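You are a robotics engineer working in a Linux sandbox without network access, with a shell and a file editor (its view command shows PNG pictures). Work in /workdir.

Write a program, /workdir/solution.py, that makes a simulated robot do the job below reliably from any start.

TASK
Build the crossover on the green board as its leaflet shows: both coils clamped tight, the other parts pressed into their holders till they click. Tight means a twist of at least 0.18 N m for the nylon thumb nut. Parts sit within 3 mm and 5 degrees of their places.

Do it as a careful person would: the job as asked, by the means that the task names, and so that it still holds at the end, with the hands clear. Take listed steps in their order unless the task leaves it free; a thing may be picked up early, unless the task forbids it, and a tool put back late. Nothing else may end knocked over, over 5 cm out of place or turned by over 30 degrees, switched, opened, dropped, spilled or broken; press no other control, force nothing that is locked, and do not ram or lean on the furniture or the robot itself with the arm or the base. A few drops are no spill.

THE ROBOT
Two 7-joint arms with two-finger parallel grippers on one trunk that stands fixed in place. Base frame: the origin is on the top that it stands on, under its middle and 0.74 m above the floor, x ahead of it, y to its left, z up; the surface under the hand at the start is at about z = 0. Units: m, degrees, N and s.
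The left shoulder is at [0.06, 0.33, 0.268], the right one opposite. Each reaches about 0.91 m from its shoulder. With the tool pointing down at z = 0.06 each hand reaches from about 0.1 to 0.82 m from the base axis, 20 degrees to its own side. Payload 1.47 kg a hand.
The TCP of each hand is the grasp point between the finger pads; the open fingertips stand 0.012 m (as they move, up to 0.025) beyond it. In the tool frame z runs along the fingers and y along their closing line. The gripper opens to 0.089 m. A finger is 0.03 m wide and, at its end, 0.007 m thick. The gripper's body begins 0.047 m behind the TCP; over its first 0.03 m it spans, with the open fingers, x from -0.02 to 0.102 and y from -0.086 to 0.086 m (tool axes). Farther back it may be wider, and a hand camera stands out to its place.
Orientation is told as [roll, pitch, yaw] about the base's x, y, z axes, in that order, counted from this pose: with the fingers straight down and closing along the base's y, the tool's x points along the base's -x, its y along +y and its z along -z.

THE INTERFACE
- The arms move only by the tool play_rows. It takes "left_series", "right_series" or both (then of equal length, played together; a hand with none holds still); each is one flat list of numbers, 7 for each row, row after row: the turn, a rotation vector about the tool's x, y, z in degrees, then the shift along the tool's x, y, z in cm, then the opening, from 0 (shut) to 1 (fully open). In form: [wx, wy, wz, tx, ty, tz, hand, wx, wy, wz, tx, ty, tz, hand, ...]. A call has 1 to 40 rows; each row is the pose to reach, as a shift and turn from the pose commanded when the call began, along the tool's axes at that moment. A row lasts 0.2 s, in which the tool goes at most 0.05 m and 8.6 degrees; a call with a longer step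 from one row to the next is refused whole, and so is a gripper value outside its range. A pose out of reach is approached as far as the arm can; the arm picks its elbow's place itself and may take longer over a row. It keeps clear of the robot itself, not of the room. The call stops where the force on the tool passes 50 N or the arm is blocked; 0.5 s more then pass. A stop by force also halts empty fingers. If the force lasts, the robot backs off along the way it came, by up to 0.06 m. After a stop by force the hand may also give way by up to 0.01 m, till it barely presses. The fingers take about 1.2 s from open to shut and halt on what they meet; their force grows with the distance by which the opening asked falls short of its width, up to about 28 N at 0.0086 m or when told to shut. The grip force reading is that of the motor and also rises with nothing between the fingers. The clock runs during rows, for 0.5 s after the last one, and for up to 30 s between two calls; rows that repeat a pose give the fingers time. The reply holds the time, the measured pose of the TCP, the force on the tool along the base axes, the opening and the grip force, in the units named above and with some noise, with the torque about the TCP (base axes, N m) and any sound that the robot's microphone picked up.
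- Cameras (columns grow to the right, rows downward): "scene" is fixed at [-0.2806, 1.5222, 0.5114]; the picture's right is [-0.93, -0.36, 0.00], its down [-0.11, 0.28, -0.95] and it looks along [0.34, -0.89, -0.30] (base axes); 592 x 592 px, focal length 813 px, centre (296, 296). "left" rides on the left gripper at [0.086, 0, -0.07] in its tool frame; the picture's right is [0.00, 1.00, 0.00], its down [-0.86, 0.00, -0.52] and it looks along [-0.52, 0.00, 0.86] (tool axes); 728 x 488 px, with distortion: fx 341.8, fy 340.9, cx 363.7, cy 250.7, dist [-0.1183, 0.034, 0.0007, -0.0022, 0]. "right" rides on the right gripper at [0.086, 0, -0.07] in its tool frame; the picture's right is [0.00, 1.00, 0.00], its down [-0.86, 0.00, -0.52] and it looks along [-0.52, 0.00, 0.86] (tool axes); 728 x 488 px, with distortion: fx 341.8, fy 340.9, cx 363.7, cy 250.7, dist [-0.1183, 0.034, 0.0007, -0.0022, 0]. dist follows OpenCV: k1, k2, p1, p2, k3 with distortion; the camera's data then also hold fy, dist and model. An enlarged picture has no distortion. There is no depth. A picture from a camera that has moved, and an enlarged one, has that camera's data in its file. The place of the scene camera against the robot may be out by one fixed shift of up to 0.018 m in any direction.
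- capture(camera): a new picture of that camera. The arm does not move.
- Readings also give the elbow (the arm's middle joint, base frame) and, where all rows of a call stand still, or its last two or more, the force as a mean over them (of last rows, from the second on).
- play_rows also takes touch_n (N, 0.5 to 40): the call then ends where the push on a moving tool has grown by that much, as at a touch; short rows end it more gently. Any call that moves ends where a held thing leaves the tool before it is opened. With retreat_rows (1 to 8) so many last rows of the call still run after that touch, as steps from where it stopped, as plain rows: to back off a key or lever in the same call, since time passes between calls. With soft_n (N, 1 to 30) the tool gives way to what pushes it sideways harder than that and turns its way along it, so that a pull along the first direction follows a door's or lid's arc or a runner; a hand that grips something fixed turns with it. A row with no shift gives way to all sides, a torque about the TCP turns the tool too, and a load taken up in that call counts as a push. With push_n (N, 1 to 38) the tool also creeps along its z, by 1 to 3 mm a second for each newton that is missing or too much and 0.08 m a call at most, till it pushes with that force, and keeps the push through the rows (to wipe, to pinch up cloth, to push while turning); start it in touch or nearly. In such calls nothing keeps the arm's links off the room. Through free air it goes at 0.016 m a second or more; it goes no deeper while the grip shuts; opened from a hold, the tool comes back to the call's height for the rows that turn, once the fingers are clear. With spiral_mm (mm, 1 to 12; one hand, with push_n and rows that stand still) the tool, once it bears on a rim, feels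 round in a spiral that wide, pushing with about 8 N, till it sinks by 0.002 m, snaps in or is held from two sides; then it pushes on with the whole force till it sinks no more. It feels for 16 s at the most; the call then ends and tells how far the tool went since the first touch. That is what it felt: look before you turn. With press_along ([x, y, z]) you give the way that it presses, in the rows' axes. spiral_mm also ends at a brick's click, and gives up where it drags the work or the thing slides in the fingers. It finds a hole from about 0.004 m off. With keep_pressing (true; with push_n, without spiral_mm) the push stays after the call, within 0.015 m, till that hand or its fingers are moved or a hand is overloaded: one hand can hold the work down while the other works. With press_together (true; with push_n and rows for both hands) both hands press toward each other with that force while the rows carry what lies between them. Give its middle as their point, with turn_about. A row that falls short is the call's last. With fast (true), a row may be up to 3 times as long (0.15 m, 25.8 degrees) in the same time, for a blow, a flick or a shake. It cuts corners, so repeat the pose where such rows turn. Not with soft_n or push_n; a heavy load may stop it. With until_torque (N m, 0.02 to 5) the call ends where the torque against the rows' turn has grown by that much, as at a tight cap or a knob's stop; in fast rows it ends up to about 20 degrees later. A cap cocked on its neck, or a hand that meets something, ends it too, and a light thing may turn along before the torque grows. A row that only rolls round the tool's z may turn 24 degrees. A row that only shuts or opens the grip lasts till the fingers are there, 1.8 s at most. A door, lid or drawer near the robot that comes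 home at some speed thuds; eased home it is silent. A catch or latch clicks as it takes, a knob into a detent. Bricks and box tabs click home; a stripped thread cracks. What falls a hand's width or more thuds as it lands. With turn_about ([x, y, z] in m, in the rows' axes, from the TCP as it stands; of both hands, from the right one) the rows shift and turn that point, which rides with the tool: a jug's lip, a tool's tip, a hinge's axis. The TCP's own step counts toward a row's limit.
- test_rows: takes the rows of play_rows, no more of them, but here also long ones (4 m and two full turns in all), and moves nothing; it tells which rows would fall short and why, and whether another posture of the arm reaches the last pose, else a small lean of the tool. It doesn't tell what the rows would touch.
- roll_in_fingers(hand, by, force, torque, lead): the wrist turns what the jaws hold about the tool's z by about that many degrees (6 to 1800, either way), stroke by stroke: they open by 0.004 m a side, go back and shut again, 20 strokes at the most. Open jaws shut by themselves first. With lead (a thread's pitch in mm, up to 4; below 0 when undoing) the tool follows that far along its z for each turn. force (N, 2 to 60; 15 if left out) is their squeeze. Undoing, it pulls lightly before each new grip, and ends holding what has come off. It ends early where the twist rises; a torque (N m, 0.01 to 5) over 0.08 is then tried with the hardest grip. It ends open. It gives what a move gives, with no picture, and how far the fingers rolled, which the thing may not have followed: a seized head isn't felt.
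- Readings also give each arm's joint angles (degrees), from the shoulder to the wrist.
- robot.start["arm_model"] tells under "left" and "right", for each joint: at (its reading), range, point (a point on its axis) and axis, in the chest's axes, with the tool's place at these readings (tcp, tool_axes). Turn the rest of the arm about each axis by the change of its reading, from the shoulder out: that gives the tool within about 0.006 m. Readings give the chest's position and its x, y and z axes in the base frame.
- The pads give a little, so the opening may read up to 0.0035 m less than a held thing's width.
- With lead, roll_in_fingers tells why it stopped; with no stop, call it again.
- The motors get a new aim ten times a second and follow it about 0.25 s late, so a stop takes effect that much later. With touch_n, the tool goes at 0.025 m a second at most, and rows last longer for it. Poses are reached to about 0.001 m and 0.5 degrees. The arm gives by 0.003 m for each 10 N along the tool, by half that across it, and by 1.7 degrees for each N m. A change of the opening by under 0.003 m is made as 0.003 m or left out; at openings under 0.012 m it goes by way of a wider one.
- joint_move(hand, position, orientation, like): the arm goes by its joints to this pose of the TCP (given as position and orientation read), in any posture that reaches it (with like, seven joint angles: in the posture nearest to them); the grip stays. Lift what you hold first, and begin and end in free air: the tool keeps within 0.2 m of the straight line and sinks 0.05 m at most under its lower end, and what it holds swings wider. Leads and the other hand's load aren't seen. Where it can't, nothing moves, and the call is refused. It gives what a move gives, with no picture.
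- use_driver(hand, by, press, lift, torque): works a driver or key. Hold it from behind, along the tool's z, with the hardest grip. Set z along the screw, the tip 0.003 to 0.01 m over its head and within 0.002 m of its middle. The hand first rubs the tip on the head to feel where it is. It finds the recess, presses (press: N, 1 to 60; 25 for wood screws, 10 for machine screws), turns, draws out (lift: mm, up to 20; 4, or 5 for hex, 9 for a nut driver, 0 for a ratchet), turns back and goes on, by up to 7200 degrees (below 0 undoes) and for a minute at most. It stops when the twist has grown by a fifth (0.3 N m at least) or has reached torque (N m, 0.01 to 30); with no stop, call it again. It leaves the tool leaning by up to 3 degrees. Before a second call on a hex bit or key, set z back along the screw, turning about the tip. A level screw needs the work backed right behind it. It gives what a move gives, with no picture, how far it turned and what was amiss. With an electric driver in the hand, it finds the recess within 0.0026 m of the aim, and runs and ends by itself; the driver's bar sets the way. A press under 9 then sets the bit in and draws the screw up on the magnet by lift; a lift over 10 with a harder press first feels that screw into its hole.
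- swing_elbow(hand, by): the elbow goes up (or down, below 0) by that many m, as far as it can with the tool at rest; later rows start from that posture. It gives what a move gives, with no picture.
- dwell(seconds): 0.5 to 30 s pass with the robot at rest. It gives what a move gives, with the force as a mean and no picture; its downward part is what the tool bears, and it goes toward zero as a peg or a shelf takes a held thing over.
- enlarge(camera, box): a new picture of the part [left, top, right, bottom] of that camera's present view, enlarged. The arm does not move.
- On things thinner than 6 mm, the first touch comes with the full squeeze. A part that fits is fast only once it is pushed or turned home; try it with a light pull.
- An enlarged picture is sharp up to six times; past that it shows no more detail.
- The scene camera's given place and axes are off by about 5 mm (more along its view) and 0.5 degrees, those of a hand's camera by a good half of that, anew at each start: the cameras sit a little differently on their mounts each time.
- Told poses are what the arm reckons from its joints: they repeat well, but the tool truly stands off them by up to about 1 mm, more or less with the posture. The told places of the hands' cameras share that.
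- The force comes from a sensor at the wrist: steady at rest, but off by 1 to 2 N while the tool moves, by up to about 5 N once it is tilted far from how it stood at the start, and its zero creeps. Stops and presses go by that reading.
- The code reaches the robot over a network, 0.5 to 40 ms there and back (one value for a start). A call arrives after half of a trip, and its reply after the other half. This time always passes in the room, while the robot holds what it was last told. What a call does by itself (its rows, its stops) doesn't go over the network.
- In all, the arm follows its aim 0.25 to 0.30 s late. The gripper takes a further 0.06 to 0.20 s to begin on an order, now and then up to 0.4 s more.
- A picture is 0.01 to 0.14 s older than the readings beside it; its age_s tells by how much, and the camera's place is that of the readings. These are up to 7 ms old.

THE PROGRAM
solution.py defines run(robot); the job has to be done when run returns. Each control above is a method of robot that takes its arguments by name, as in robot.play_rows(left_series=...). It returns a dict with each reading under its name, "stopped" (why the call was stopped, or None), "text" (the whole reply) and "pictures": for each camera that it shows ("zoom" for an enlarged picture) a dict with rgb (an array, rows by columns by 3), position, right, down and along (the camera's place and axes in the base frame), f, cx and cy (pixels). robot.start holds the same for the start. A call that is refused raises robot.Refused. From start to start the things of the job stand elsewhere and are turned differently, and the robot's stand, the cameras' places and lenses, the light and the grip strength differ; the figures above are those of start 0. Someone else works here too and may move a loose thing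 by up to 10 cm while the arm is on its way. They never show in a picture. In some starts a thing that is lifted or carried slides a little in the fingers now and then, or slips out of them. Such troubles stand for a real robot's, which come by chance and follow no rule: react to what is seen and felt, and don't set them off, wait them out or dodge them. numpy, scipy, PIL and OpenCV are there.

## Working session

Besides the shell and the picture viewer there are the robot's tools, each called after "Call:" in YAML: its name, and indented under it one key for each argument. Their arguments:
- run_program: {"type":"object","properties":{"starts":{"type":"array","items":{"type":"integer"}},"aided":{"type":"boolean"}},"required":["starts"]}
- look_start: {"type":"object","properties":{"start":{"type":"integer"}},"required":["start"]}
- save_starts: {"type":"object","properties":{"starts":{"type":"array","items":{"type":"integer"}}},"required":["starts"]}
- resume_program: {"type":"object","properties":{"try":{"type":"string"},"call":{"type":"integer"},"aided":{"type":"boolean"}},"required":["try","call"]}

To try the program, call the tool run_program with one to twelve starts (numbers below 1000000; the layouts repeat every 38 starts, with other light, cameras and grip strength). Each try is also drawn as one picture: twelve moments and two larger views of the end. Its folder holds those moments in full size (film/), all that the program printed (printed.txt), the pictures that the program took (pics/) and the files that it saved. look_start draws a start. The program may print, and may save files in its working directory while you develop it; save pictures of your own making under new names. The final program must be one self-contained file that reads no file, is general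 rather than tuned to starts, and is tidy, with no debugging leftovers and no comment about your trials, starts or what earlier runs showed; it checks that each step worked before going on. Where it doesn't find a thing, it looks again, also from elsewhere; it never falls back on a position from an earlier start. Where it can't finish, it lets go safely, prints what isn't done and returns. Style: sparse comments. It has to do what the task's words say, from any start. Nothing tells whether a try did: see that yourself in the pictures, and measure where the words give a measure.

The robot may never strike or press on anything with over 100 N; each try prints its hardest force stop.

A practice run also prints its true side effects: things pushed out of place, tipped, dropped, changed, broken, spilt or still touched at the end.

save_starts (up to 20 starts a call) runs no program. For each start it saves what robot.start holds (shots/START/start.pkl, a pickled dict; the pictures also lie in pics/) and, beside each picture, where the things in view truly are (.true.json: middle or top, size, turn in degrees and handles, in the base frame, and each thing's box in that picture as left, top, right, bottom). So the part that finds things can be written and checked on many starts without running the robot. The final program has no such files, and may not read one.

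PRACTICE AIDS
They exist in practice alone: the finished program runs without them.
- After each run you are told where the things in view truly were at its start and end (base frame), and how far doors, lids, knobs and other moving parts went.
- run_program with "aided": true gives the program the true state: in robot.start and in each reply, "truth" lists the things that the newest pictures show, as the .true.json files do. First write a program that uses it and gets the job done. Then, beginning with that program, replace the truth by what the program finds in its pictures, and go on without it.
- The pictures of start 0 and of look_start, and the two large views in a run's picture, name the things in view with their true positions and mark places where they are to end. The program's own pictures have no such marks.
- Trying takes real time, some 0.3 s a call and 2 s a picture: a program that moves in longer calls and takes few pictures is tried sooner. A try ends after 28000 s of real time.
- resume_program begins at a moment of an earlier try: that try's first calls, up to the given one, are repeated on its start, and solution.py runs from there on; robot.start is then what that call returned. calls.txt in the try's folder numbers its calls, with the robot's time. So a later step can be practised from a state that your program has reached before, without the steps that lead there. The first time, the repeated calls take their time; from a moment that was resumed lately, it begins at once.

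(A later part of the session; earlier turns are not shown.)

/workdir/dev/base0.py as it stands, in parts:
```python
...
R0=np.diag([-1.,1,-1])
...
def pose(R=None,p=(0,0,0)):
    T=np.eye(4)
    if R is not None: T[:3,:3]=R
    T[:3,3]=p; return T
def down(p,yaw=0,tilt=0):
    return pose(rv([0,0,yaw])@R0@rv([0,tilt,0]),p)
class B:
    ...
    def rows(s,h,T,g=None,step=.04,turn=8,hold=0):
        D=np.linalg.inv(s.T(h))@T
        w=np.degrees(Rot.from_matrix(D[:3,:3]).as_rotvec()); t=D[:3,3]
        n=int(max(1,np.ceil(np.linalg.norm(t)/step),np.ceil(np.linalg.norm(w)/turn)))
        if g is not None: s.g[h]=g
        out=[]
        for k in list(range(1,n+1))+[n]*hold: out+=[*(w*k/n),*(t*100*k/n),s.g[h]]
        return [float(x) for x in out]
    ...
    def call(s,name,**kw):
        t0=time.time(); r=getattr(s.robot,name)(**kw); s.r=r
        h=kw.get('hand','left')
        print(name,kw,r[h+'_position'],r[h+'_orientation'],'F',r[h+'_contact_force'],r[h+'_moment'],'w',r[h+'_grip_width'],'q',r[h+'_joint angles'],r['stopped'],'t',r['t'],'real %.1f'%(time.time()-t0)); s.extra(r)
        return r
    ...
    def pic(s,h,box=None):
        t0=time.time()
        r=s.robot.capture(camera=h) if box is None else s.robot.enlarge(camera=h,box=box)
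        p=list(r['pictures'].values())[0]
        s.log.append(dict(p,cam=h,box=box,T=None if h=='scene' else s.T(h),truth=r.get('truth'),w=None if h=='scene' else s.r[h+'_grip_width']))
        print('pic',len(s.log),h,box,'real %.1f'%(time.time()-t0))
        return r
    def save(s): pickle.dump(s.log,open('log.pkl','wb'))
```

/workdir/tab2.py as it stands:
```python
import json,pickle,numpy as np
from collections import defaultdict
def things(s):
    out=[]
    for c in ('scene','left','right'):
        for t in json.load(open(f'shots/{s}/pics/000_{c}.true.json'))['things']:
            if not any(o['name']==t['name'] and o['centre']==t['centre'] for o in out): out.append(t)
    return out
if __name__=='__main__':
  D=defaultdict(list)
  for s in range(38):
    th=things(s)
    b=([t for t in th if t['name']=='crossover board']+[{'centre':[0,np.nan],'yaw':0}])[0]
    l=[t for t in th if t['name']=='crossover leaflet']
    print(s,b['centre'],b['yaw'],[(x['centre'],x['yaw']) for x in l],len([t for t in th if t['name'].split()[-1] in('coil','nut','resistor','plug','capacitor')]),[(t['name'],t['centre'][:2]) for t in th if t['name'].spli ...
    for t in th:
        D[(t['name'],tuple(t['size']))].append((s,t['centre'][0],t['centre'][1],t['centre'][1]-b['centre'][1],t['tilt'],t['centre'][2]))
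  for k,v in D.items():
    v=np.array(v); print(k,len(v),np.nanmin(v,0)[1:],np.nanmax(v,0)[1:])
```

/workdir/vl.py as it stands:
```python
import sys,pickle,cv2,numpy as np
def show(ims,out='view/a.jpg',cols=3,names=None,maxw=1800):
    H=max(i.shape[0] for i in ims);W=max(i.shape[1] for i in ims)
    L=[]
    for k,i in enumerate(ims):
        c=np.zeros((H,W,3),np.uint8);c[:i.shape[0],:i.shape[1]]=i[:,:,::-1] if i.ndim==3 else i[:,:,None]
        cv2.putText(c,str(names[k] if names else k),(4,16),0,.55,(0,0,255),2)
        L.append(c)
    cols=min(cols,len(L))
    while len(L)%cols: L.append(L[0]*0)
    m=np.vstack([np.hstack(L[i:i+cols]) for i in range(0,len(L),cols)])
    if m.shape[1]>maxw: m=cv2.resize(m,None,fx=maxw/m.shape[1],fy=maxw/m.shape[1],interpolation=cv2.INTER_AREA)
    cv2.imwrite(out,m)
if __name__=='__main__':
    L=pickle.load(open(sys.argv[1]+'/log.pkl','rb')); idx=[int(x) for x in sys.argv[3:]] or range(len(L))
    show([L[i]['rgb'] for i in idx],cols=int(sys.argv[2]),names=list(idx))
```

```bash
cd /workdir; head -36 runs/006_start1/printed.txt | cut -c1-600 | sed 's/F \[.*\] w.* q/q/' ; python3 vl.py runs/006_start1 3
```

```text
left go [0.3 0.4 0.3] err [0.8 0.  0.3] 0.14 q [40.2, -60.4, -33.4, 140.3, -28.7, 94.8, -160.4] None t 2.5 real 0.9
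right go [ 0.3  -0.03  0.2 ] err [-0.4  0.4  0.6] 0.25 q [43.3, -14.8, 7.7, 137.0, 2.3, 57.5, -40.3] None t 5.6 real 1.1
[0.3015 0.0563 0.2707] [ 1.     -0.0031  0.002 ] [ 0.0001 -0.5149 -0.8573] None None None 'taken'
[0.3015 0.0563 0.2707] [ 1.     -0.0029  0.0022] [ 0.0004 -0.515  -0.8572] None None None 'taken'
[0.3014 0.0562 0.2705] [ 1.     -0.0024  0.0021] [ 0.0006 -0.5153 -0.8571] None None None 'taken'
dwell {'seconds': 0.5} [0.3008, 0.4, 0.3003] [-0.1, 0.0, 0.1] q [40.1, -60.4, -33.4, 140.3, -28.7, 94.8, -160.4] None t 6.8 real 0.5
[0.2995, -0.0298, 0.2004] [0.2, 0.1, -90.0]
dwell {'seconds': 0.5} [0.3008, 0.4, 0.3003] [-0.1, 0.0, 0.1] q [40.1, -60.4, -33.4, 140.3, -28.7, 94.8, -160.4] None t 7.8 real 0.4
[0.2995, -0.0298, 0.2004] [0.2, 0.1, -90.0]
right go [ 0.3  -0.03  0.15] err [-0.3 -0.2  0. ] 0.10 q [43.1, -10.2, 8.2, 141.6, 1.8, 48.5, -40.1] None t 8.9 real 0.4
right go [ 0.3  -0.03  0.15] err [ 0.9  0.1 -0.1] 0.10 q [43.0, -10.1, 8.2, 141.5, 1.8, 48.5, -40.1] None t 9.9 real 0.4
right go [ 0.3  -0.03  0.15] err [-0.2 -0.1 -0.1] 0.10 q [43.1, -10.2, 8.2, 141.6, 1.9, 48.5, -40.1] None t 10.8 real 0.4
right go [ 0.3  -0.03  0.15] err [-0.1 -0.1 -0.1] 0.41 q [43.1, -10.0, 8.1, 141.3, 2.2, 49.0, -40.5] None t 11.8 real 0.6
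right go [ 0.3  -0.03  0.15] err [-0.2 -0.1 -0.1] 0.10 q [43.1, -10.2, 8.2, 141.7, 1.9, 48.5, -40.1] None t 12.8 real 0.4
right go [ 0.3  -0.1   0.15] err [-0.1  0.2 -0.4] 0.41 q [43.6, -20.8, 0.1, 151.5, 0.2, 49.0, -76.1] None t 14.7 real 0.7
right go [ 0.3  -0.1   0.15] err [-0.1  0.1  0.7] 0.46 q [43.7, -20.4, 0.1, 150.8, 0.1, 50.0, -76.5] None t 16.1 real 0.5
right go [ 0.3  -0.1   0.15] err [-0.2  0.1 -0.5] 0.41 q [43.7, -20.8, 0.0, 151.5, 0.2, 49.0, -76.6] None t 17.4 real 0.6
right go [ 0.2996 -0.0996  0.1495] err [ 0.1509 -0.2593 -0.001 ] 0.10 q [43.7, -20.8, 0.0, 151.5, 0.2, 49.0, -76.6] None t 18.2 real 0.3
right go [ 0.2996 -0.0996  0.1495] err [ 0.1514 -0.259  -0.001 ] 0.00 q [43.7, -20.8, 0.0, 151.5, 0.2, 49.0, -76.6] None t 18.9 real 0.3
right go [ 0.2996 -0.0996  0.1495] err [0.1514 0.741  0.099 ] 0.00 q [43.8, -20.7, 0.1, 151.4, 0.2, 49.0, -76.5] None t 19.7 real 0.4
right go [ 0.2996 -0.0986  0.1496] err [ 0.1514 -0.359  -0.001 ] 0.00 q [43.8, -20.7, 0.1, 151.4, 0.2, 49.0, -76.5] None t 20.5 real 0.3
TEST [0.9 0.  0.1] {'stopped': None, 'text': 'right hand would fall short: row 1 (row 1: the arm is stretched; short by 0.19 m and 9.0 degrees; no clear posture reaches the last pose from here)', 'right hand would fall short': 'row 1 (row 1: the arm is stretched; short by 0.19 m and 9.0 degrees; no clear posture reaches the last pose from here)', 'pictures': {}} 0.5
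TEST [ 0.3  -0.1   0.15] {'stopped': None, 'text': 'every row is in reach', 'every row is in reach': '', 'pictures': {}} 0.1
TEST [ 0.05  -0.418  0.03 ] {'stopped': None, 'text': 'right hand would fall short: row 1 (row 1: joint 2, 4 at its end (1 is at the shoulder); short by 0.223 m and 16.0 degrees; no clear posture reaches the last pose from here)', 'right hand would fall short': 'row 1 (row 1: joint 2, 4 at its end (1 is at the shoulder); short by 0.223 m and 16.0 degrees; no clear posture reaches the last pose from here)', 'pictures': {}} 0.3
TEST [0.03 0.   0.03] {'stopped': None, 'text': "right hand would fall short: row 1 (row 1: the arm would meet the robot's body; short by 0.082 m and 8.0 degrees; no clear posture reaches the last pose from here)", 'right hand would fall short': "row 1 (row 1: the arm would meet the robot's body; short by 0.082 m and 8.0 degrees; no clear posture reaches the last pose from here)", 'pictures': {}} 0.4
TEST [0.3 0.4 0.3] {'stopped': None, 'text': 'right hand would fall short: row 1 (row 1: the arm is stretched; short by 0.105 m and 7.0 degrees; no clear posture reaches the last pose from here)', 'right hand would fall short': 'row 1 (row 1: the arm is stretched; short by 0.105 m and 7.0 degrees; no clear posture reaches the last pose from here)', 'pictures': {}} 0.5
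TEST [ 0.3  0.  -0.1] {'stopped': None, 'text': 'every row is in reach', 'every row is in reach': '', 'pictures': {}} 0.1
left grip 0.026 -> 0.0255 0.2 [0.2998, 0.4, 0.3002] F [-0.3, 0.3, 0.1] None 23.3
left go [0.3  0.15 0.25] err [-0.5 -1.  -1. ] 0.30 q [65.6, -38.3, -23.2, 144.1, -15.1, 72.5, -158.5] None t 25.4 real 1.1
left go [0.3    0.0257 0.1816] err [-0.2    10.821   5.0626] 6.14 q [110.9, -103.2, -77.2, 158.7, -84.0, 65.4, -175.4] None t 28.0 real 1.3
    > left hand out of reach, approached as far as the arm can: row 10 (row 10: joint 7 at its end (1 is at the shoulder); short by 0.011 m and 6.0 degrees)
right grip 0.03 -> 0.0297 0.0 [0.2999, -0.099, 0.1495] F [0.0, 0.1, 0.1] None 29.9
right go [ 0.3    -0.0887  0.2687] err [0.2    0.5274 0.1726] 0.30 q [28.4, -44.1, -4.3, 158.4, 47.4, 54.7, 0.1] None t 33.9 real 1.8
right go [ 0.3    -0.0534  0.2334] err [-0.1    -0.0279 -0.1721] 0.30 q [33.8, -37.0, -0.4, 160.0, 56.6, 44.2, -4.3] None t 35.2 real 0.6
right go [ 0.3    -0.0392  0.2192] err [-0.5   0.13 -0.53] 0.17 q [36.4, -33.0, 0.4, 159.7, 61.3, 40.6, -7.4] None t 36.2 real 0.7
right go [ 0.3    -0.0322  0.2122] err [0.5    0.0589 0.1411] 0.17 q [37.5, -30.9, 0.8, 159.2, 63.5, 38.9, -8.9] None t 37.2 real 0.4
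```

View /workdir/view/a.jpg

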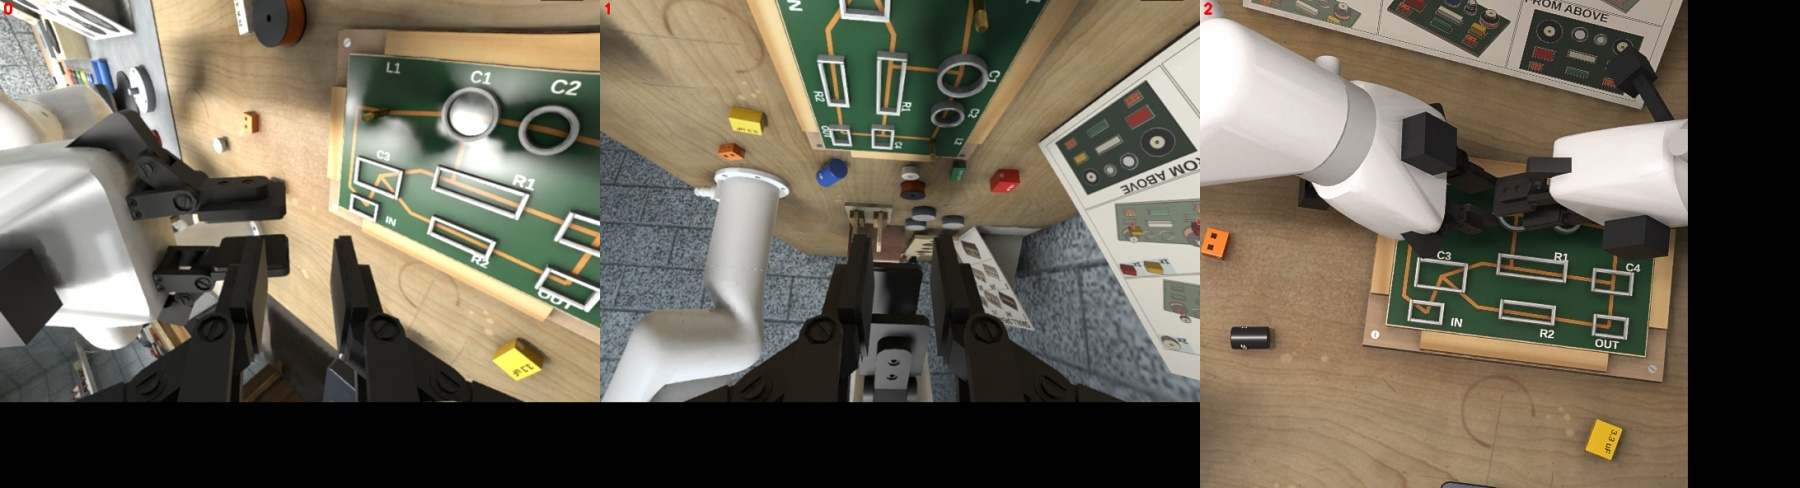

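```bash
cd /workdir
cat > /tmp/t.py <<'E'
import sys; sys.path.insert(0,'/workdir')
from tab2 import things
import numpy as np
N={.058:'L1',.044:'L2',.06:'R1',.046:'R2',.042:'C3',.032:'C4',.03:'C1',.022:'C2'}
for s in range(38):
    th=things(s); out=[]
    lf=[t for t in th if 'leaflet' in t['name']]
    P=[t for t in th if t['name'].split()[-1] in('coil','nut','resistor','plug','capacitor')]
    for t in P:
        n=N.get(t['size'][0],t['name'].split()[-1]); c=np.array(t['centre'][:2])
        rl=np.linalg.norm(c-[.06,.33]); rr=np.linalg.norm(c-[.06,-.33]); rp=np.linalg.norm(c)
        f=[]
        ok=[.21<r<.70 for r in (rl,rr)]
        if not any(ok): f.append('UNREACH %.3f %.3f'%(rl,rr))
        if rp<.13: f.append('pole')
        if lf:
            a=np.radians(lf[0]['yaw']); d=c-lf[0]['centre'][:2]; al=d@[np.cos(a),np.sin(a)]; fr=-d@[-np.sin(a),np.cos(a)]-.0965
            dd=np.hypot(max(abs(al)-.21,0),max(fr,0))
            if dd<.045: f.append('leaf %.3f(%.2f,%.3f)'%(dd,al,fr))
        dm=min(np.linalg.norm(c-o['centre'][:2]) for o in P if o is not t)
        if dm<.06: f.append('nb %.3f'%dm)
        if f: out.append('%s%s %s'%(n,c,' '.join(f)))
    print(s,'; '.join(out))
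E
python3 /tmp/t.py
```

```text
0 C3[-0.039  0.103] pole; C4[0.4   0.119] leaf 0.042(0.07,0.042); C2[0.246 0.421] UNREACH 0.207 0.774
1 nut[0.226 0.364] UNREACH 0.169 0.714
2 C1[ 0.19  -0.441] UNREACH 0.782 0.171
3 nut[ 0.05  -0.418] UNREACH 0.748 0.089; plug[ 0.353 -0.026] nb 0.056; C3[ 0.202 -0.432] UNREACH 0.775 0.175; C4[0.345 0.029] nb 0.056
4 nut[ 0.306 -0.263] nb 0.060; R2[ 0.245 -0.349] UNREACH 0.704 0.186; plug[ 0.365 -0.273] nb 0.060; C4[ 0.116 -0.017] pole
5 R2[ 0.206 -0.4  ] UNREACH 0.744 0.162
6 plug[0.09  0.036] pole; C3[ 0.086 -0.036] pole
7 L1[0.101 0.065] pole; L2[ 0.213 -0.451] UNREACH 0.796 0.195; plug[ 0.262 -0.386] UNREACH 0.744 0.210
8 
9 
10 nut[ 0.221 -0.284] nb 0.055; plug[ 0.234 -0.397] UNREACH 0.748 0.186; C1[ 0.223 -0.229] nb 0.055
11 nut[ 0.355 -0.124] leaf 0.043(0.07,0.043); R1[0.246 0.355] UNREACH 0.188 0.710
12 
13 R2[ 0.222 -0.401] UNREACH 0.749 0.177; C4[0.042 0.116] pole
14 plug[ 0.212 -0.423] UNREACH 0.768 0.178
15 C3[ 0.105 -0.003] pole
16 nut[ 0.115 -0.037] pole
17 nut[0.016 0.131] nb 0.054; R1[0.431 0.142] leaf 0.041(-0.19,0.041); C2[0.07  0.124] nb 0.054
18 nut[0.009 0.117] pole
19 
20 R2[ 0.103 -0.074] pole
21 plug[0.466 0.111] leaf 0.040(-0.08,0.040)
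22 C2[0.12  0.026] pole
23 
24 L2[0.115 0.003] pole; C3[ 0.1   -0.069] pole; C4[0.21  0.421] UNREACH 0.175 0.766 nb 0.053; C2[0.16  0.438] UNREACH 0.147 0.774 nb 0.053
25 C3[ 0.213 -0.374] UNREACH 0.720 0.159
26 nut[ 0.263 -0.37 ] UNREACH 0.729 0.207; nut[ 0.163 -0.184] nb 0.056; R2[ 0.109 -0.199] nb 0.056; C1[ 0.204 -0.424] UNREACH 0.768 0.172
27 nut[ 0.256 -0.356] UNREACH 0.713 0.198; C2[0.125 0.013] pole
28 C3[ 0.074 -0.49 ] UNREACH 0.820 0.161; C2[ 0.164 -0.369] UNREACH 0.707 0.111
29 
30 C3[ 0.186 -0.362] UNREACH 0.703 0.130
31 C2[0.127 0.419] UNREACH 0.111 0.752
32 
33 C4[ 0.458 -0.152] leaf 0.041(0.12,0.041); C1[ 0.22  -0.385] UNREACH 0.733 0.169
34 nut[ 0.257 -0.385] UNREACH 0.742 0.205
35 R1[0.12  0.486] UNREACH 0.167 0.818
36 L2[ 0.114 -0.469] UNREACH 0.801 0.149; C1[ 0.207 -0.449] UNREACH 0.793 0.189
37 
```

```bash
cd /workdir; cat > dev/kin0.py <<'E'
import sys; sys.path.insert(0,'/workdir/dev')
from base0 import *
def skew(a): return np.array([[0,-a[2],a[1]],[a[2],0,-a[0]],[-a[1],a[0],0]])
class Kin:
    def __init__(s,m,chest):
        s.ax=np.array(m['axis']); s.ax/=np.linalg.norm(s.ax,axis=1)[:,None]
        s.pt=np.array(m['point'])+chest; s.at=np.radians(m['at']); s.lo,s.hi=np.radians(m['range']).T
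        u,_,v=np.linalg.svd(np.array(m['tool_axes']).T); s.T0=pose(u@v,np.array(m['tcp'])+chest)
        s.K=np.array([skew(a) for a in s.ax]); s.K2=s.K@s.K
    def fk(s,q):
        d=q-s.at; Rs=np.eye(3)+np.sin(d)[:,None,None]*s.K+(1-np.cos(d))[:,None,None]*s.K2
        R=np.eye(3);p=np.zeros(3);A=np.empty((7,3));P=np.empty((7,3))
        for i in range(7):
            A[i]=R@s.ax[i];P[i]=R@s.pt[i]+p; R=R@Rs[i]; p=P[i]-R@s.pt[i]
        return pose(R,p)@s.T0,A,P
    def ik(s,T,q,it=60,rest=None,W=np.ones(7)):
        q=q.copy()
        for k in range(it):
            F,A,P=s.fk(q)
            e=np.r_[T[:3,3]-F[:3,3],.2*cv2.Rodrigues(T[:3,:3]@F[:3,:3].T)[0].ravel()]
            n=np.linalg.norm(e)
            if n<2e-4 and (rest is None or k>25): break
            J=np.vstack([np.cross(A,F[:3,3]-P).T,.2*A.T])*W
            Ji=J.T@np.linalg.inv(J@J.T+1e-4*np.eye(6))
            dq=W*(Ji@(e*min(1,.08/n)))
            if rest is not None and k<it-10: dq+=(np.eye(7)-Ji@J)@rest(q)
            q=np.clip(q+dq,s.lo,s.hi)
        return q,n
E
cat > /tmp/t.py <<'E'
import sys; sys.path.insert(0,'/workdir/dev')
from kin0 import *
d=pickle.load(open('shots/1/start.pkl','rb'))
K={h:Kin(d['arm_model'][h],np.array([0,0,.268])) for h in('left','right')}
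for h in K:
    T,A,P=K[h].fk(np.zeros(7)); print(h,A,P,T,sep='\n')
k=K['right'];q=np.radians([55.9,-17.3,-4.0,131.0,-1.4,66.3,-127.4]); print(k.fk(q)[0][:3,3])
T0=down([.3,-.03,.25])
for yaw in np.arange(0,-271,-10):
    q,n=k.ik(down([.3,-.03,max(.2,.25+yaw/90*.05)],yaw),q)
    if yaw%90==0: print(np.degrees(q).round(1))
for z in (.02,.06,.12):
  for tilt in (0,15,30,45,60):
    ok=[]
    for r in np.arange(.0,.95,.01):
        T=down([.06+r,-.33,z],180,tilt)
        q,n=k.ik(T,np.radians([0,0,0,120,0,40,0]))
        if n<1e-3 and np.all(q>k.lo+.03) and np.all(q<k.hi-.03): ok.append((r,np.degrees(q).round()))
    print(z,tilt,T[:3,2],ok[0],ok[-1][0])
E
python3 /tmp/t.py
```

```text
left
[[ 0.      0.     -1.    ]
 [-0.      1.      0.    ]
 [-0.     -0.0001 -1.    ]
 [-0.0001  1.     -0.    ]
 [ 0.0001 -0.     -1.    ]
 [ 0.      1.     -0.0001]
 [ 0.     -0.0001 -1.    ]]
[[ 0.06    0.33    0.268 ]
 [ 0.06    0.33    0.268 ]
 [ 0.06    0.3299  0.561 ]
 [ 0.1125  0.33    0.561 ]
 [ 0.0349  0.33    0.9036]
 [ 0.0349  0.33    0.9036]
 [-0.0411  0.33    1.0006]]
[[-1.      0.0001 -0.     -0.041 ]
 [-0.0001 -1.      0.0001  0.33  ]
 [-0.      0.0001  1.      1.1504]
 [ 0.      0.      0.      1.    ]]
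right
[[ 0.      0.      1.    ]
 [-0.0001  1.      0.    ]
 [-0.0001  0.      1.    ]
 [-0.0001  1.     -0.0001]
 [ 0.      0.0001  1.    ]
 [-0.0001  1.     -0.0001]
 [ 0.      0.      1.    ]]
[[ 0.06   -0.33    0.268 ]
 [ 0.06   -0.33    0.268 ]
 [ 0.06   -0.33    0.561 ]
 [ 0.1125 -0.33    0.561 ]
 [ 0.035  -0.33    0.9034]
 [ 0.035  -0.33    0.9034]
 [-0.0411 -0.3299  1.0005]]
[[-1.      0.0001  0.     -0.041 ]
 [-0.0001 -1.      0.     -0.3299]
 [ 0.      0.      1.      1.1503]
 [ 0.      0.      0.      1.    ]]
[ 0.2993 -0.0299  0.2495]
[  55.9  -17.3   -4.1  130.9   -1.3   66.3 -127.5]
[ 44.8 -14.6   6.2 136.9   1.9  57.6 -40.2]
[ 34.2 -15.1  16.2 136.8   5.   57.8  47.2]
[ 22.8 -16.3  27.  136.8   8.7  58.2 134.2]
0.02 0 [ 0.  0. -1.] (np.float64(0.22), array([ -0., -19.,  -0., 179.,   0.,  20.,  -0.])) 0.72
0.02 15 [ 0.2588 -0.     -0.9659] (np.float64(0.28), array([  0.,  -8.,  -0., 179.,   0.,  -6.,  -0.])) 0.78
0.02 30 [ 0.5   -0.    -0.866] (np.float64(0.32), array([  0.,  11.,  -0., 178.,  -0., -39.,   0.])) 0.8300000000000001
0.02 45 [ 0.7071 -0.     -0.7071] (np.float64(0.3), array([  0.,  42.,  -0., 179.,  -0., -85.,   0.])) 0.86
0.02 60 [ 0.866 -0.    -0.5  ] (np.float64(0.4), array([  0.,  51.,  -0., 160.,  -0., -92.,   0.])) 0.87
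0.06 0 [ 0.  0. -1.] (np.float64(0.22), array([ -0., -33.,   0., 178.,   0.,  35.,  -0.])) 0.72
0.06 15 [ 0.2588 -0.     -0.9659] (np.float64(0.28), array([ -0., -24.,  -0., 179.,   0.,  10.,  -0.])) 0.78
0.06 30 [ 0.5   -0.    -0.866] (np.float64(0.33), array([  0.,  -7.,  -0., 179.,  -0., -22.,   0.])) 0.8300000000000001
0.06 45 [ 0.7071 -0.     -0.7071] (np.float64(0.35000000000000003), array([  0.,  18.,  -0., 178.,  -0., -60.,   0.])) 0.87
0.06 60 [ 0.866 -0.    -0.5  ] (np.float64(0.37), array([  0.,  43.,  -0., 170.,  -0., -93.,   0.])) 0.88
0.12 0 [ 0.  0. -1.] (np.float64(0.18), array([ -0., -63.,  -0., 179.,  -0.,  64.,  -0.])) 0.71
0.12 15 [ 0.2588 -0.     -0.9659] (np.float64(0.27), array([ -0., -46.,  -0., 178.,   0.,  33.,  -0.])) 0.78
0.12 30 [ 0.5   -0.    -0.866] (np.float64(0.33), array([  0., -31.,  -0., 179.,   0.,   2.,  -0.])) 0.8300000000000001
0.12 45 [ 0.7071 -0.     -0.7071] (np.float64(0.37), array([  0.,  -9.,  -0., 179.,  -0., -35.,   0.])) 0.87
0.12 60 [ 0.866 -0.    -0.5  ] (np.float64(0.37), array([  0.,  19.,  -0., 178.,  -0., -77.,   0.])) 0.89
```

```bash
cd /workdir; cat > /tmp/t.py <<'E'
import sys; sys.path.insert(0,'/workdir/dev')
from kin0 import *
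d=pickle.load(open('shots/1/start.pkl','rb'))
K={h:Kin(d['arm_model'][h],np.array([0,0,.268])) for h in('left','right')}
k=K['right']
for z in (.025,.08,.14):
  for tilt in (0,-10,-20,-30,-45):
    ok=[]
    for r in np.arange(.0,.4,.01):
        T=down([.06+r,-.33,z],180,tilt)
        q,n=k.ik(T,np.radians([0,0,0,120,0,40,0]))
        if n<1e-3 and np.all(q>k.lo+.03) and np.all(q<k.hi-.03): ok.append((r,np.degrees(q).round()))
    print(z,tilt,ok[0])
E
python3 /tmp/t.py
cat > dev/e3.py <<'E'
def run(robot):
    b=B(robot); h='right'
    def T_(x):
        r=robot.test_rows(right_series=b.rows(h,x,step=1,turn=45)); return r['text'][:150]
    def jm(h,T,like=None):
        kw={} if like is None else dict(like=like)
        q0=np.array(b.r[h+'_joint angles']);t0=b.r['t']
        try: b.call('joint_move',hand=h,position=T[:3,3].tolist(),orientation=Rot.from_matrix(T[:3,:3]@R0).as_euler('xyz',degrees=True).tolist(),**kw)
        except robot.Refused as e: print('REF',e)
        print('   dq',np.abs(np.array(b.r[h+'_joint angles'])-q0).max(),'dt',b.r['t']-t0)
    jm('left',down([.4,.4,.25],180),[0,0,0,120,0,60,0])
    jm(h,down([.4,-.33,.2],180),[0,0,0,120,0,60,0])
    for az in (0,60,-60):
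      for r,tilt in ((.24,0),(.2,-10),(.16,-20),(.12,-30),(.10,-35),(.09,-45),(.15,-30)):
        p=[.06+r*np.cos(np.radians(az)),-.33+r*np.sin(np.radians(az)),.025]
        print(az,r,tilt,T_(down(p,180+az,tilt)))
    jm(h,down([.4,-.33,.2],30),[0,0,0,120,0,60,-150])
    for off in (10,30,50):
      for r,tilt in ((.2,10),(.16,20),(.13,30),(.11,35),(.11,45),(.09,45)):
        print('cam in',off,r,tilt,T_(down([.06+r,-.33,.025],off-20 if 0 else -off+0,tilt))[:110],'|',T_(down([.06+r,-.33,.025],off,tilt))[:110])
    jm(h,down([.3,0,.15],-90),[50,0,0,120,0,60,-40])
    jm(h,down([.3,0.02,.15],-90),[50,0,0,120,0,60,-40])
    jm(h,down([.3,0.02,.15],-90),[20,0,30,120,0,60,-40])
    for x in (.16,.14,.12,.1,.08,.06):
        print('pole',x,[T_(down([x,0,.03],y))[:5] for y in (0,-45,-90,-135,-180)])
    for y in (-.16,-.14,-.12,-.1,-.08,-.06):
        print('pole y',y,[T_(down([0,y,.03],w))[:5] for w in (0,-45,-90,-135,-180)])
    cmd=b.T(h);e=[]
    for k in range(16):
        d=[0,0,0,0,0,(1 if k<8 else .15)*(-1)**k,1]
        b.r=robot.play_rows(right_series=d); cmd=cmd@pose(None,np.array(d[3:6])/100)
        E=np.linalg.inv(cmd)@b.T(h); print((E[:3,3]*1000).round(1),np.degrees(Rot.from_matrix(E[:3,:3]).as_rotvec()).round(2))
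    b.pic('scene',[240,330,420,510]);b.pic('scene',[440,320,592,472])
    jm(h,down([.3,-.1,.12],90+180,0),[50,0,0,120,0,60,-40])
    jm(h,down([.2,-.15,.1],-45,60),[50,0,0,120,0,60,-40]);b.pic(h)
    b.save()
E
cat dev/base0.py dev/e3.py > solution.py
```

```text
0.025 0 (np.float64(0.22), array([ -0., -21.,  -0., 179.,   0.,  22.,  -0.]))
0.025 -10 (np.float64(0.18), array([ -0., -23.,   0., 178.,   0.,  35.,  -0.]))
0.025 -20 (np.float64(0.13), array([ -0., -26.,   0., 179.,  -0.,  46.,  -0.]))
0.025 -30 (np.float64(0.09), array([ -0., -22.,   0., 178.,  -0.,  54.,  -0.]))
0.025 -45 (np.float64(0.03), array([ -0., -12.,   0., 178.,  -0.,  59.,  -0.]))
0.08 0 (np.float64(0.21), array([ -0., -43.,   0., 179.,   0.,  44.,  -0.]))
0.08 -10 (np.float64(0.16), array([ -0., -47.,   0., 179.,  -0.,  58.,  -0.]))
0.08 -20 (np.float64(0.12), array([ -0., -46.,   0., 178.,  -0.,  68.,  -0.]))
0.08 -30 (np.float64(0.08), array([ -0., -42.,   0., 178.,  -0.,  75.,  -0.]))
0.08 -45 (np.float64(0.02), array([ -0., -35.,   0., 179.,  -0.,  81.,  -0.]))
0.14 0 (np.float64(0.16), array([ -0., -74.,  -0., 179.,  -0.,  75.,  -0.]))
0.14 -10 (np.float64(0.1), array([ -0., -81.,  -0., 179.,  -0.,  92.,  -0.]))
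0.14 -20 (np.float64(0.05), array([ -0., -84.,  -0., 179.,  -0., 105.,  -0.]))
0.14 -30 (np.float64(0.02), array([ -0., -77.,  -0., 179.,  -0., 108.,  -0.]))
0.14 -45 (np.float64(0.0), array([ -0., -56.,  -0., 177.,  -0., 104.,  -0.]))
```

Call:
run_program:
  starts: [1]
  aided: true

```text
start 1: the program ran to its end; ended at 34 s after 144 calls; force stops 0; side effects: none; picture: runs/007_start1/film.png
truly, at the start (base frame, m): large coil middle [0.412, 0.196, 0.014], turned 63.0 degrees; small coil middle [0.344, -0.303, 0.01], turned 62.0 degrees; nylon thumb nut middle [0.331, -0.232, 0.008], turned 147.0 degrees; nylon thumb nut middle [0.226, 0.364, 0.008], turned -178.0 degrees; ceramic resistor middle [0.429, 0.269, 0.007], turned -169.0 degrees; ceramic resistor middle [0.4, -0.224, 0.006], turned 98.0 degrees; terminal plug middle [0.081, -0.203, 0.007], turned -161.0 degrees; terminal plug middle [0.282, 0.272, 0.007], turned 172.0 degrees; film capacitor middle [0.478, -0.236, 0.011], turned 93.0 degrees; film capacitor middle [0.137, -0.124, 0.008], turned -15.0 degrees; round capacitor middle [0.215, -0.24, 0.015], turned -35.0 degrees; round capacitor middle [0.193, 0.223, 0.011], turned 7.0 degrees; crossover board middle [0.3, -0.03, 0.035], turned -90.0 degrees; crossover leaflet middle [0.601, 0.062, 0.133], turned -98.0 degrees; felt pad middle [0.385, -0.44, 0.01], turned 90.0 degrees
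truly, at the end (base frame, m): large coil middle [0.412, 0.196, 0.014], turned 63.0 degrees; nylon thumb nut middle [0.226, 0.364, 0.008], turned -178.0 degrees; ceramic resistor middle [0.429, 0.269, 0.007], turned -169.0 degrees; ceramic resistor middle [0.4, -0.224, 0.006], turned 98.0 degrees; terminal plug middle [0.081, -0.203, 0.007], turned -161.0 degrees; terminal plug middle [0.282, 0.272, 0.007], turned 172.0 degrees; film capacitor middle [0.478, -0.236, 0.011], turned 93.0 degrees; film capacitor middle [0.137, -0.124, 0.008], turned -15.0 degrees; round capacitor middle [0.215, -0.24, 0.015], turned -35.0 degrees; round capacitor middle [0.193, 0.223, 0.011], turned 7.0 degrees; crossover board middle [0.3, -0.03, 0.035], turned -90.0 degrees; window brace middle [0.239, -0.485, 0.047], turned -90.0 degrees; window brace middle [0.291, -0.485, 0.047], turned -90.0 degrees; brace rack middle [0.265, -0.485, 0.014], turned -90.0 degrees; driver cover middle [0.29, 0.725, 0.022], turned -90.0 degrees; crossover leaflet middle [0.601, 0.062, 0.133], turned -98.0 degrees
] [0.02, 0.02, 0.0] w 0.0888 q [58.3, -2.5, -2.8, 133.5, -0.1, 49.1, -34.5] None t 16.3 real 0.3
   dq 3.3000000000000114 dt 0.8000000000000007
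joint_move {'hand': 'right', 'position': [0.3, 0.02, 0.15], 'orientation': [0.0, 0.0, -89.99999999999999], 'like': [20, 0, 30, 120, 0, 60, -40]} [0.3005, 0.0194, 0.1499] [-0.1, 0.0, -90.0] F [0.2, -0.1, -0.1] [0.02, 0.03, 0.01] w 0.0888 q [37.0, -2.7, 18.3, 133.6, 1.3, 49.0, -35.5] None t 17.5 real 0.4
   dq 21.299999999999997 dt 1.1999999999999993
pole 0.16 ['every', 'every', 'every', 'every', 'every']
pole 0.14 ['every', 'every', 'every', 'every', 'every']
pole 0.12 ['right', 'every', 'every', 'every', 'every']
pole 0.1 ['right', 'every', 'right', 'every', 'every']
pole 0.08 ['right', 'right', 'right', 'right', 'every']
pole 0.06 ['right', 'right', 'right', 'right', 'right']
pole y -0.16 ['right', 'right', 'right', 'right', 'right']
pole y -0.14 ['every', 'right', 'every', 'every', 'every']
pole y -0.12 ['every', 'right', 'right', 'every', 'right']
pole y -0.1 ['right', 'right', 'right', 'right', 'right']
pole y -0.08 ['right', 'right', 'right', 'right', 'right']
pole y -0.06 ['right', 'right', 'right', 'right', 'right']
[ 0.4 -0.9 -0.2] [-0.  0.  0.]
[ 1.  -0.5 -0.4] [-0.1  0.1 -0. ]
[ 0.  -1.1 -0.1] [-0.  0.  0.]
[ 1.  -0.3 -0.1] [-0.   0.1 -0. ]
[ 0.4 -0.6 -0.5] [-0.  0.  0.]
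[ 0.9 -0.2  0. ] [-0.  0.  0.]
[ 0.4 -0.6  0.4] [-0.  0.  0.]
[ 0.2 -0.7 -0.8] [-0.1  0.1 -0. ]
[ 0.1 -0.8  0.1] [-0.  0.  0.]
[ 1.2 -0.  -0.8] [-0.   0.1 -0. ]
[ 0.2 -0.7 -0.1] [-0.  0.  0.]
[ 0.3 -0.7  0.4] [-0.  0.  0.]
[ 0.4 -0.5  0.3] [-0.  0.  0.]
[ 0.4 -0.4 -0.3] [-0.  0.  0.]
[ 0.7 -0.2  0.3] [-0.  0.  0.]
[ 0.6 -0.6 -0.4] [-0.  0.  0.]
pic 1 scene [240, 330, 420, 510] real 0.6
pic 2 scene [440, 320, 592, 472] real 0.5
joint_move {'hand': 'right', 'position': [0.3, -0.1, 0.12], 'orientation': [0.0, 0.0, -90.0], 'like': [50, 0, 0, 120, 0, 60, -40]} [0.3001, -0.0998, 0.1196] [0.2, -0.1, -89.8] F [0.2, 0.1, -0.2] [-0.03, 0.04, 0.0] w 0.0888 q [54.1, -17.0, -10.5, 153.7, -4.7, 43.1, -42.7] None t 32.1 real 0.6
   dq 29.0 dt 1.5
joint_move {'hand': 'right', 'position': [0.2, -0.15, 0.1], 'orientation': [1.5902773407317584e-14, 59.999999999999986, -44.999999999999986], 'like': [50, 0, 0, 120, 0, 60, -40]} [0.1992, -0.1501, 0.0997] [-0.2, 60.0, -45.3] F [0.5, 0.0, -0.1] [0.01, 0.03, 0.09] w 0.0888 q [88.5, -43.4, -90.1, 162.2, 6.1, 57.1, -125.1] None t 34.5 real 0.9
   dq 82.39999999999999 dt 2.3999999999999986
pic 3 right None real 0.9
```

```bash
cd /workdir; R=$(ls -d runs/* | tail -1); cat $R/printed.txt | sed 's/right hand would fall short: row . (row .: //g; s/(1 is at the shoulder)//g; s/every row is in reach/ok/g; s/no clear posture reaches the last pose from here/NOPOST/g; s/joint_move {.*like.: //' | cut -c1-220 | head -100; python3 vl.py $R 3
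```

```text
[0, 0, 0, 120, 0, 60, 0]} [0.3996, 0.4001, 0.2496] [-0.1, -0.2, -179.9] F [-0.1, 0.2, -0.2] [-0.02, -0.02, 0.0] w 0.0888 q [-12.4, -24.7, 0.7, 137.2, 0.2, 67.6, -11.7] None t 3.6 real 1.4
   dq 139.60000000000002 dt 3.6
[0, 0, 0, 120, 0, 60, 0]} [0.4003, -0.3299, 0.1999] [-0.1, -0.1, 180.0] F [0.2, 0.0, 0.0] [0.01, 0.03, 0.01] w 0.0888 q [1.2, -23.5, -1.2, 144.6, -0.4, 59.0, 0.4] None t 7.1 real 1.4
   dq 141.6 dt 3.4999999999999996
0 0.24 0 ok
0 0.2 -10 ok
0 0.16 -20 ok
0 0.12 -30 ok
0 0.1 -35 ok
0 0.09 -45 ok
0 0.15 -30 ok
60 0.24 0 ok
60 0.2 -10 ok
60 0.16 -20 ok
60 0.12 -30 ok
60 0.1 -35 ok
60 0.09 -45 ok
60 0.15 -30 ok
-60 0.24 0 ok
-60 0.2 -10 ok
-60 0.16 -20 ok
-60 0.12 -30 ok
-60 0.1 -35 ok
-60 0.09 -45 ok
-60 0.15 -30 ok
[0, 0, 0, 120, 0, 60, -150]} [0.4003, -0.33, 0.2] [0.2, 0.1, 29.8] F [0.3, -0.1, 0.2] [0.01, 0.04, 0.0] w 0.0888 q [73.5, -54.5, -59.9, 140.8, -45.6, 79.0, -170.3] None t 11.5 real 1.8
   dq 170.70000000000002 dt 4.4
cam in 10 0.2 10 ok | ok
cam in 10 0.16 20 ok | ok
cam in 10 0.13 30 ok | ok
cam in 10 0.11 35 the arm would meet the robot's body; short by 0.011 m and 2.0 degre | the arm would meet the robot's body; short by 0.011 m and 1.0 degre
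cam in 10 0.11 45 ok | ok
cam in 10 0.09 45 the arm would meet the robot's body; short by 0.012 m and 2.0 degre | the arm would meet the robot's body; short by 0.012 m and 2.0 degre
cam in 30 0.2 10 ok | ok
cam in 30 0.16 20 ok | ok
cam in 30 0.13 30 ok | ok
cam in 30 0.11 35 the arm would meet the robot's body; short by 0.009 m and 2.0 degre | the arm would meet the robot's body; short by 0.008 m and 1.0 degre
cam in 30 0.11 45 ok | ok
cam in 30 0.09 45 the arm would meet the robot's body; short by 0.027 m and 6.0 degre | the arm would meet the robot's body; short by 0.036 m and 5.0 degre
cam in 50 0.2 10 ok | ok
cam in 50 0.16 20 ok | ok
cam in 50 0.13 30 ok | ok
cam in 50 0.11 35 the arm would meet the robot's body; short by 0.024 m and 7.0 degre | the arm would meet the robot's body; short by 0.029 m and 4.0 degre
cam in 50 0.11 45 the arm would meet the robot's body; short by 0.024 m and 7.0 degre | the arm would meet the robot's body; short by 0.029 m and 5.0 degre
cam in 50 0.09 45 the arm would meet the robot's body; short by 0.044 m and 12.0 degr | the arm would meet the robot's body; short by 0.051 m and 8.0 degre
[50, 0, 0, 120, 0, 60, -40]} [0.3003, 0.0004, 0.1499] [-0.1, 0.0, -90.0] F [0.1, 0.0, 0.0] [0.0, 0.01, -0.01] w 0.0888 q [57.7, -5.4, -3.8, 136.8, -0.4, 48.8, -35.7] None t 15.5 real 1.4
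   dq 134.60000000000002 dt 4.0
[50, 0, 0, 120, 0, 60, -40]} [0.3006, 0.0197, 0.1501] [-0.1, 0.0, -90.0] F [0.2, -0.1, 0.1] [0.02, 0.02, 0.0] w 0.0888 q [58.3, -2.5, -2.8, 133.5, -0.1, 49.1, -34.5] None t 16.3 real 0.3
   dq 3.3000000000000114 dt 0.8000000000000007
[20, 0, 30, 120, 0, 60, -40]} [0.3005, 0.0194, 0.1499] [-0.1, 0.0, -90.0] F [0.2, -0.1, -0.1] [0.02, 0.03, 0.01] w 0.0888 q [37.0, -2.7, 18.3, 133.6, 1.3, 49.0, -35.5] None t 17.5 real 0.4
   dq 21.299999999999997 dt 1.1999999999999993
pole 0.16 ['every', 'every', 'every', 'every', 'every']
pole 0.14 ['every', 'every', 'every', 'every', 'every']
pole 0.12 ['right', 'every', 'every', 'every', 'every']
pole 0.1 ['right', 'every', 'right', 'every', 'every']
pole 0.08 ['right', 'right', 'right', 'right', 'every']
pole 0.06 ['right', 'right', 'right', 'right', 'right']
pole y -0.16 ['right', 'right', 'right', 'right', 'right']
pole y -0.14 ['every', 'right', 'every', 'every', 'every']
pole y -0.12 ['every', 'right', 'right', 'every', 'right']
pole y -0.1 ['right', 'right', 'right', 'right', 'right']
pole y -0.08 ['right', 'right', 'right', 'right', 'right']
pole y -0.06 ['right', 'right', 'right', 'right', 'right']
[ 0.4 -0.9 -0.2] [-0.  0.  0.]
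[ 1.  -0.5 -0.4] [-0.1  0.1 -0. ]
[ 0.  -1.1 -0.1] [-0.  0.  0.]
[ 1.  -0.3 -0.1] [-0.   0.1 -0. ]
[ 0.4 -0.6 -0.5] [-0.  0.  0.]
[ 0.9 -0.2  0. ] [-0.  0.  0.]
[ 0.4 -0.6  0.4] [-0.  0.  0.]
[ 0.2 -0.7 -0.8] [-0.1  0.1 -0. ]
[ 0.1 -0.8  0.1] [-0.  0.  0.]
[ 1.2 -0.  -0.8] [-0.   0.1 -0. ]
[ 0.2 -0.7 -0.1] [-0.  0.  0.]
[ 0.3 -0.7  0.4] [-0.  0.  0.]
[ 0.4 -0.5  0.3] [-0.  0.  0.]
[ 0.4 -0.4 -0.3] [-0.  0.  0.]
[ 0.7 -0.2  0.3] [-0.  0.  0.]
[ 0.6 -0.6 -0.4] [-0.  0.  0.]
pic 1 scene [240, 330, 420, 510] real 0.6
pic 2 scene [440, 320, 592, 472] real 0.5
[50, 0, 0, 120, 0, 60, -40]} [0.3001, -0.0998, 0.1196] [0.2, -0.1, -89.8] F [0.2, 0.1, -0.2] [-0.03, 0.04, 0.0] w 0.0888 q [54.1, -17.0, -10.5, 153.7, -4.7, 43.1, -42.7] None t 32.1 real 0.6
   dq 29.0 dt 1.5
[50, 0, 0, 120, 0, 60, -40]} [0.1992, -0.1501, 0.0997] [-0.2, 60.0, -45.3] F [0.5, 0.0, -0.1] [0.01, 0.03, 0.09] w 0.0888 q [88.5, -43.4, -90.1, 162.2, 6.1, 57.1, -125.1] None t 34.5 real 0.9
   dq 82.39999999999999 dt 2.3999999999999986
pic 3 right None real 0.9
```

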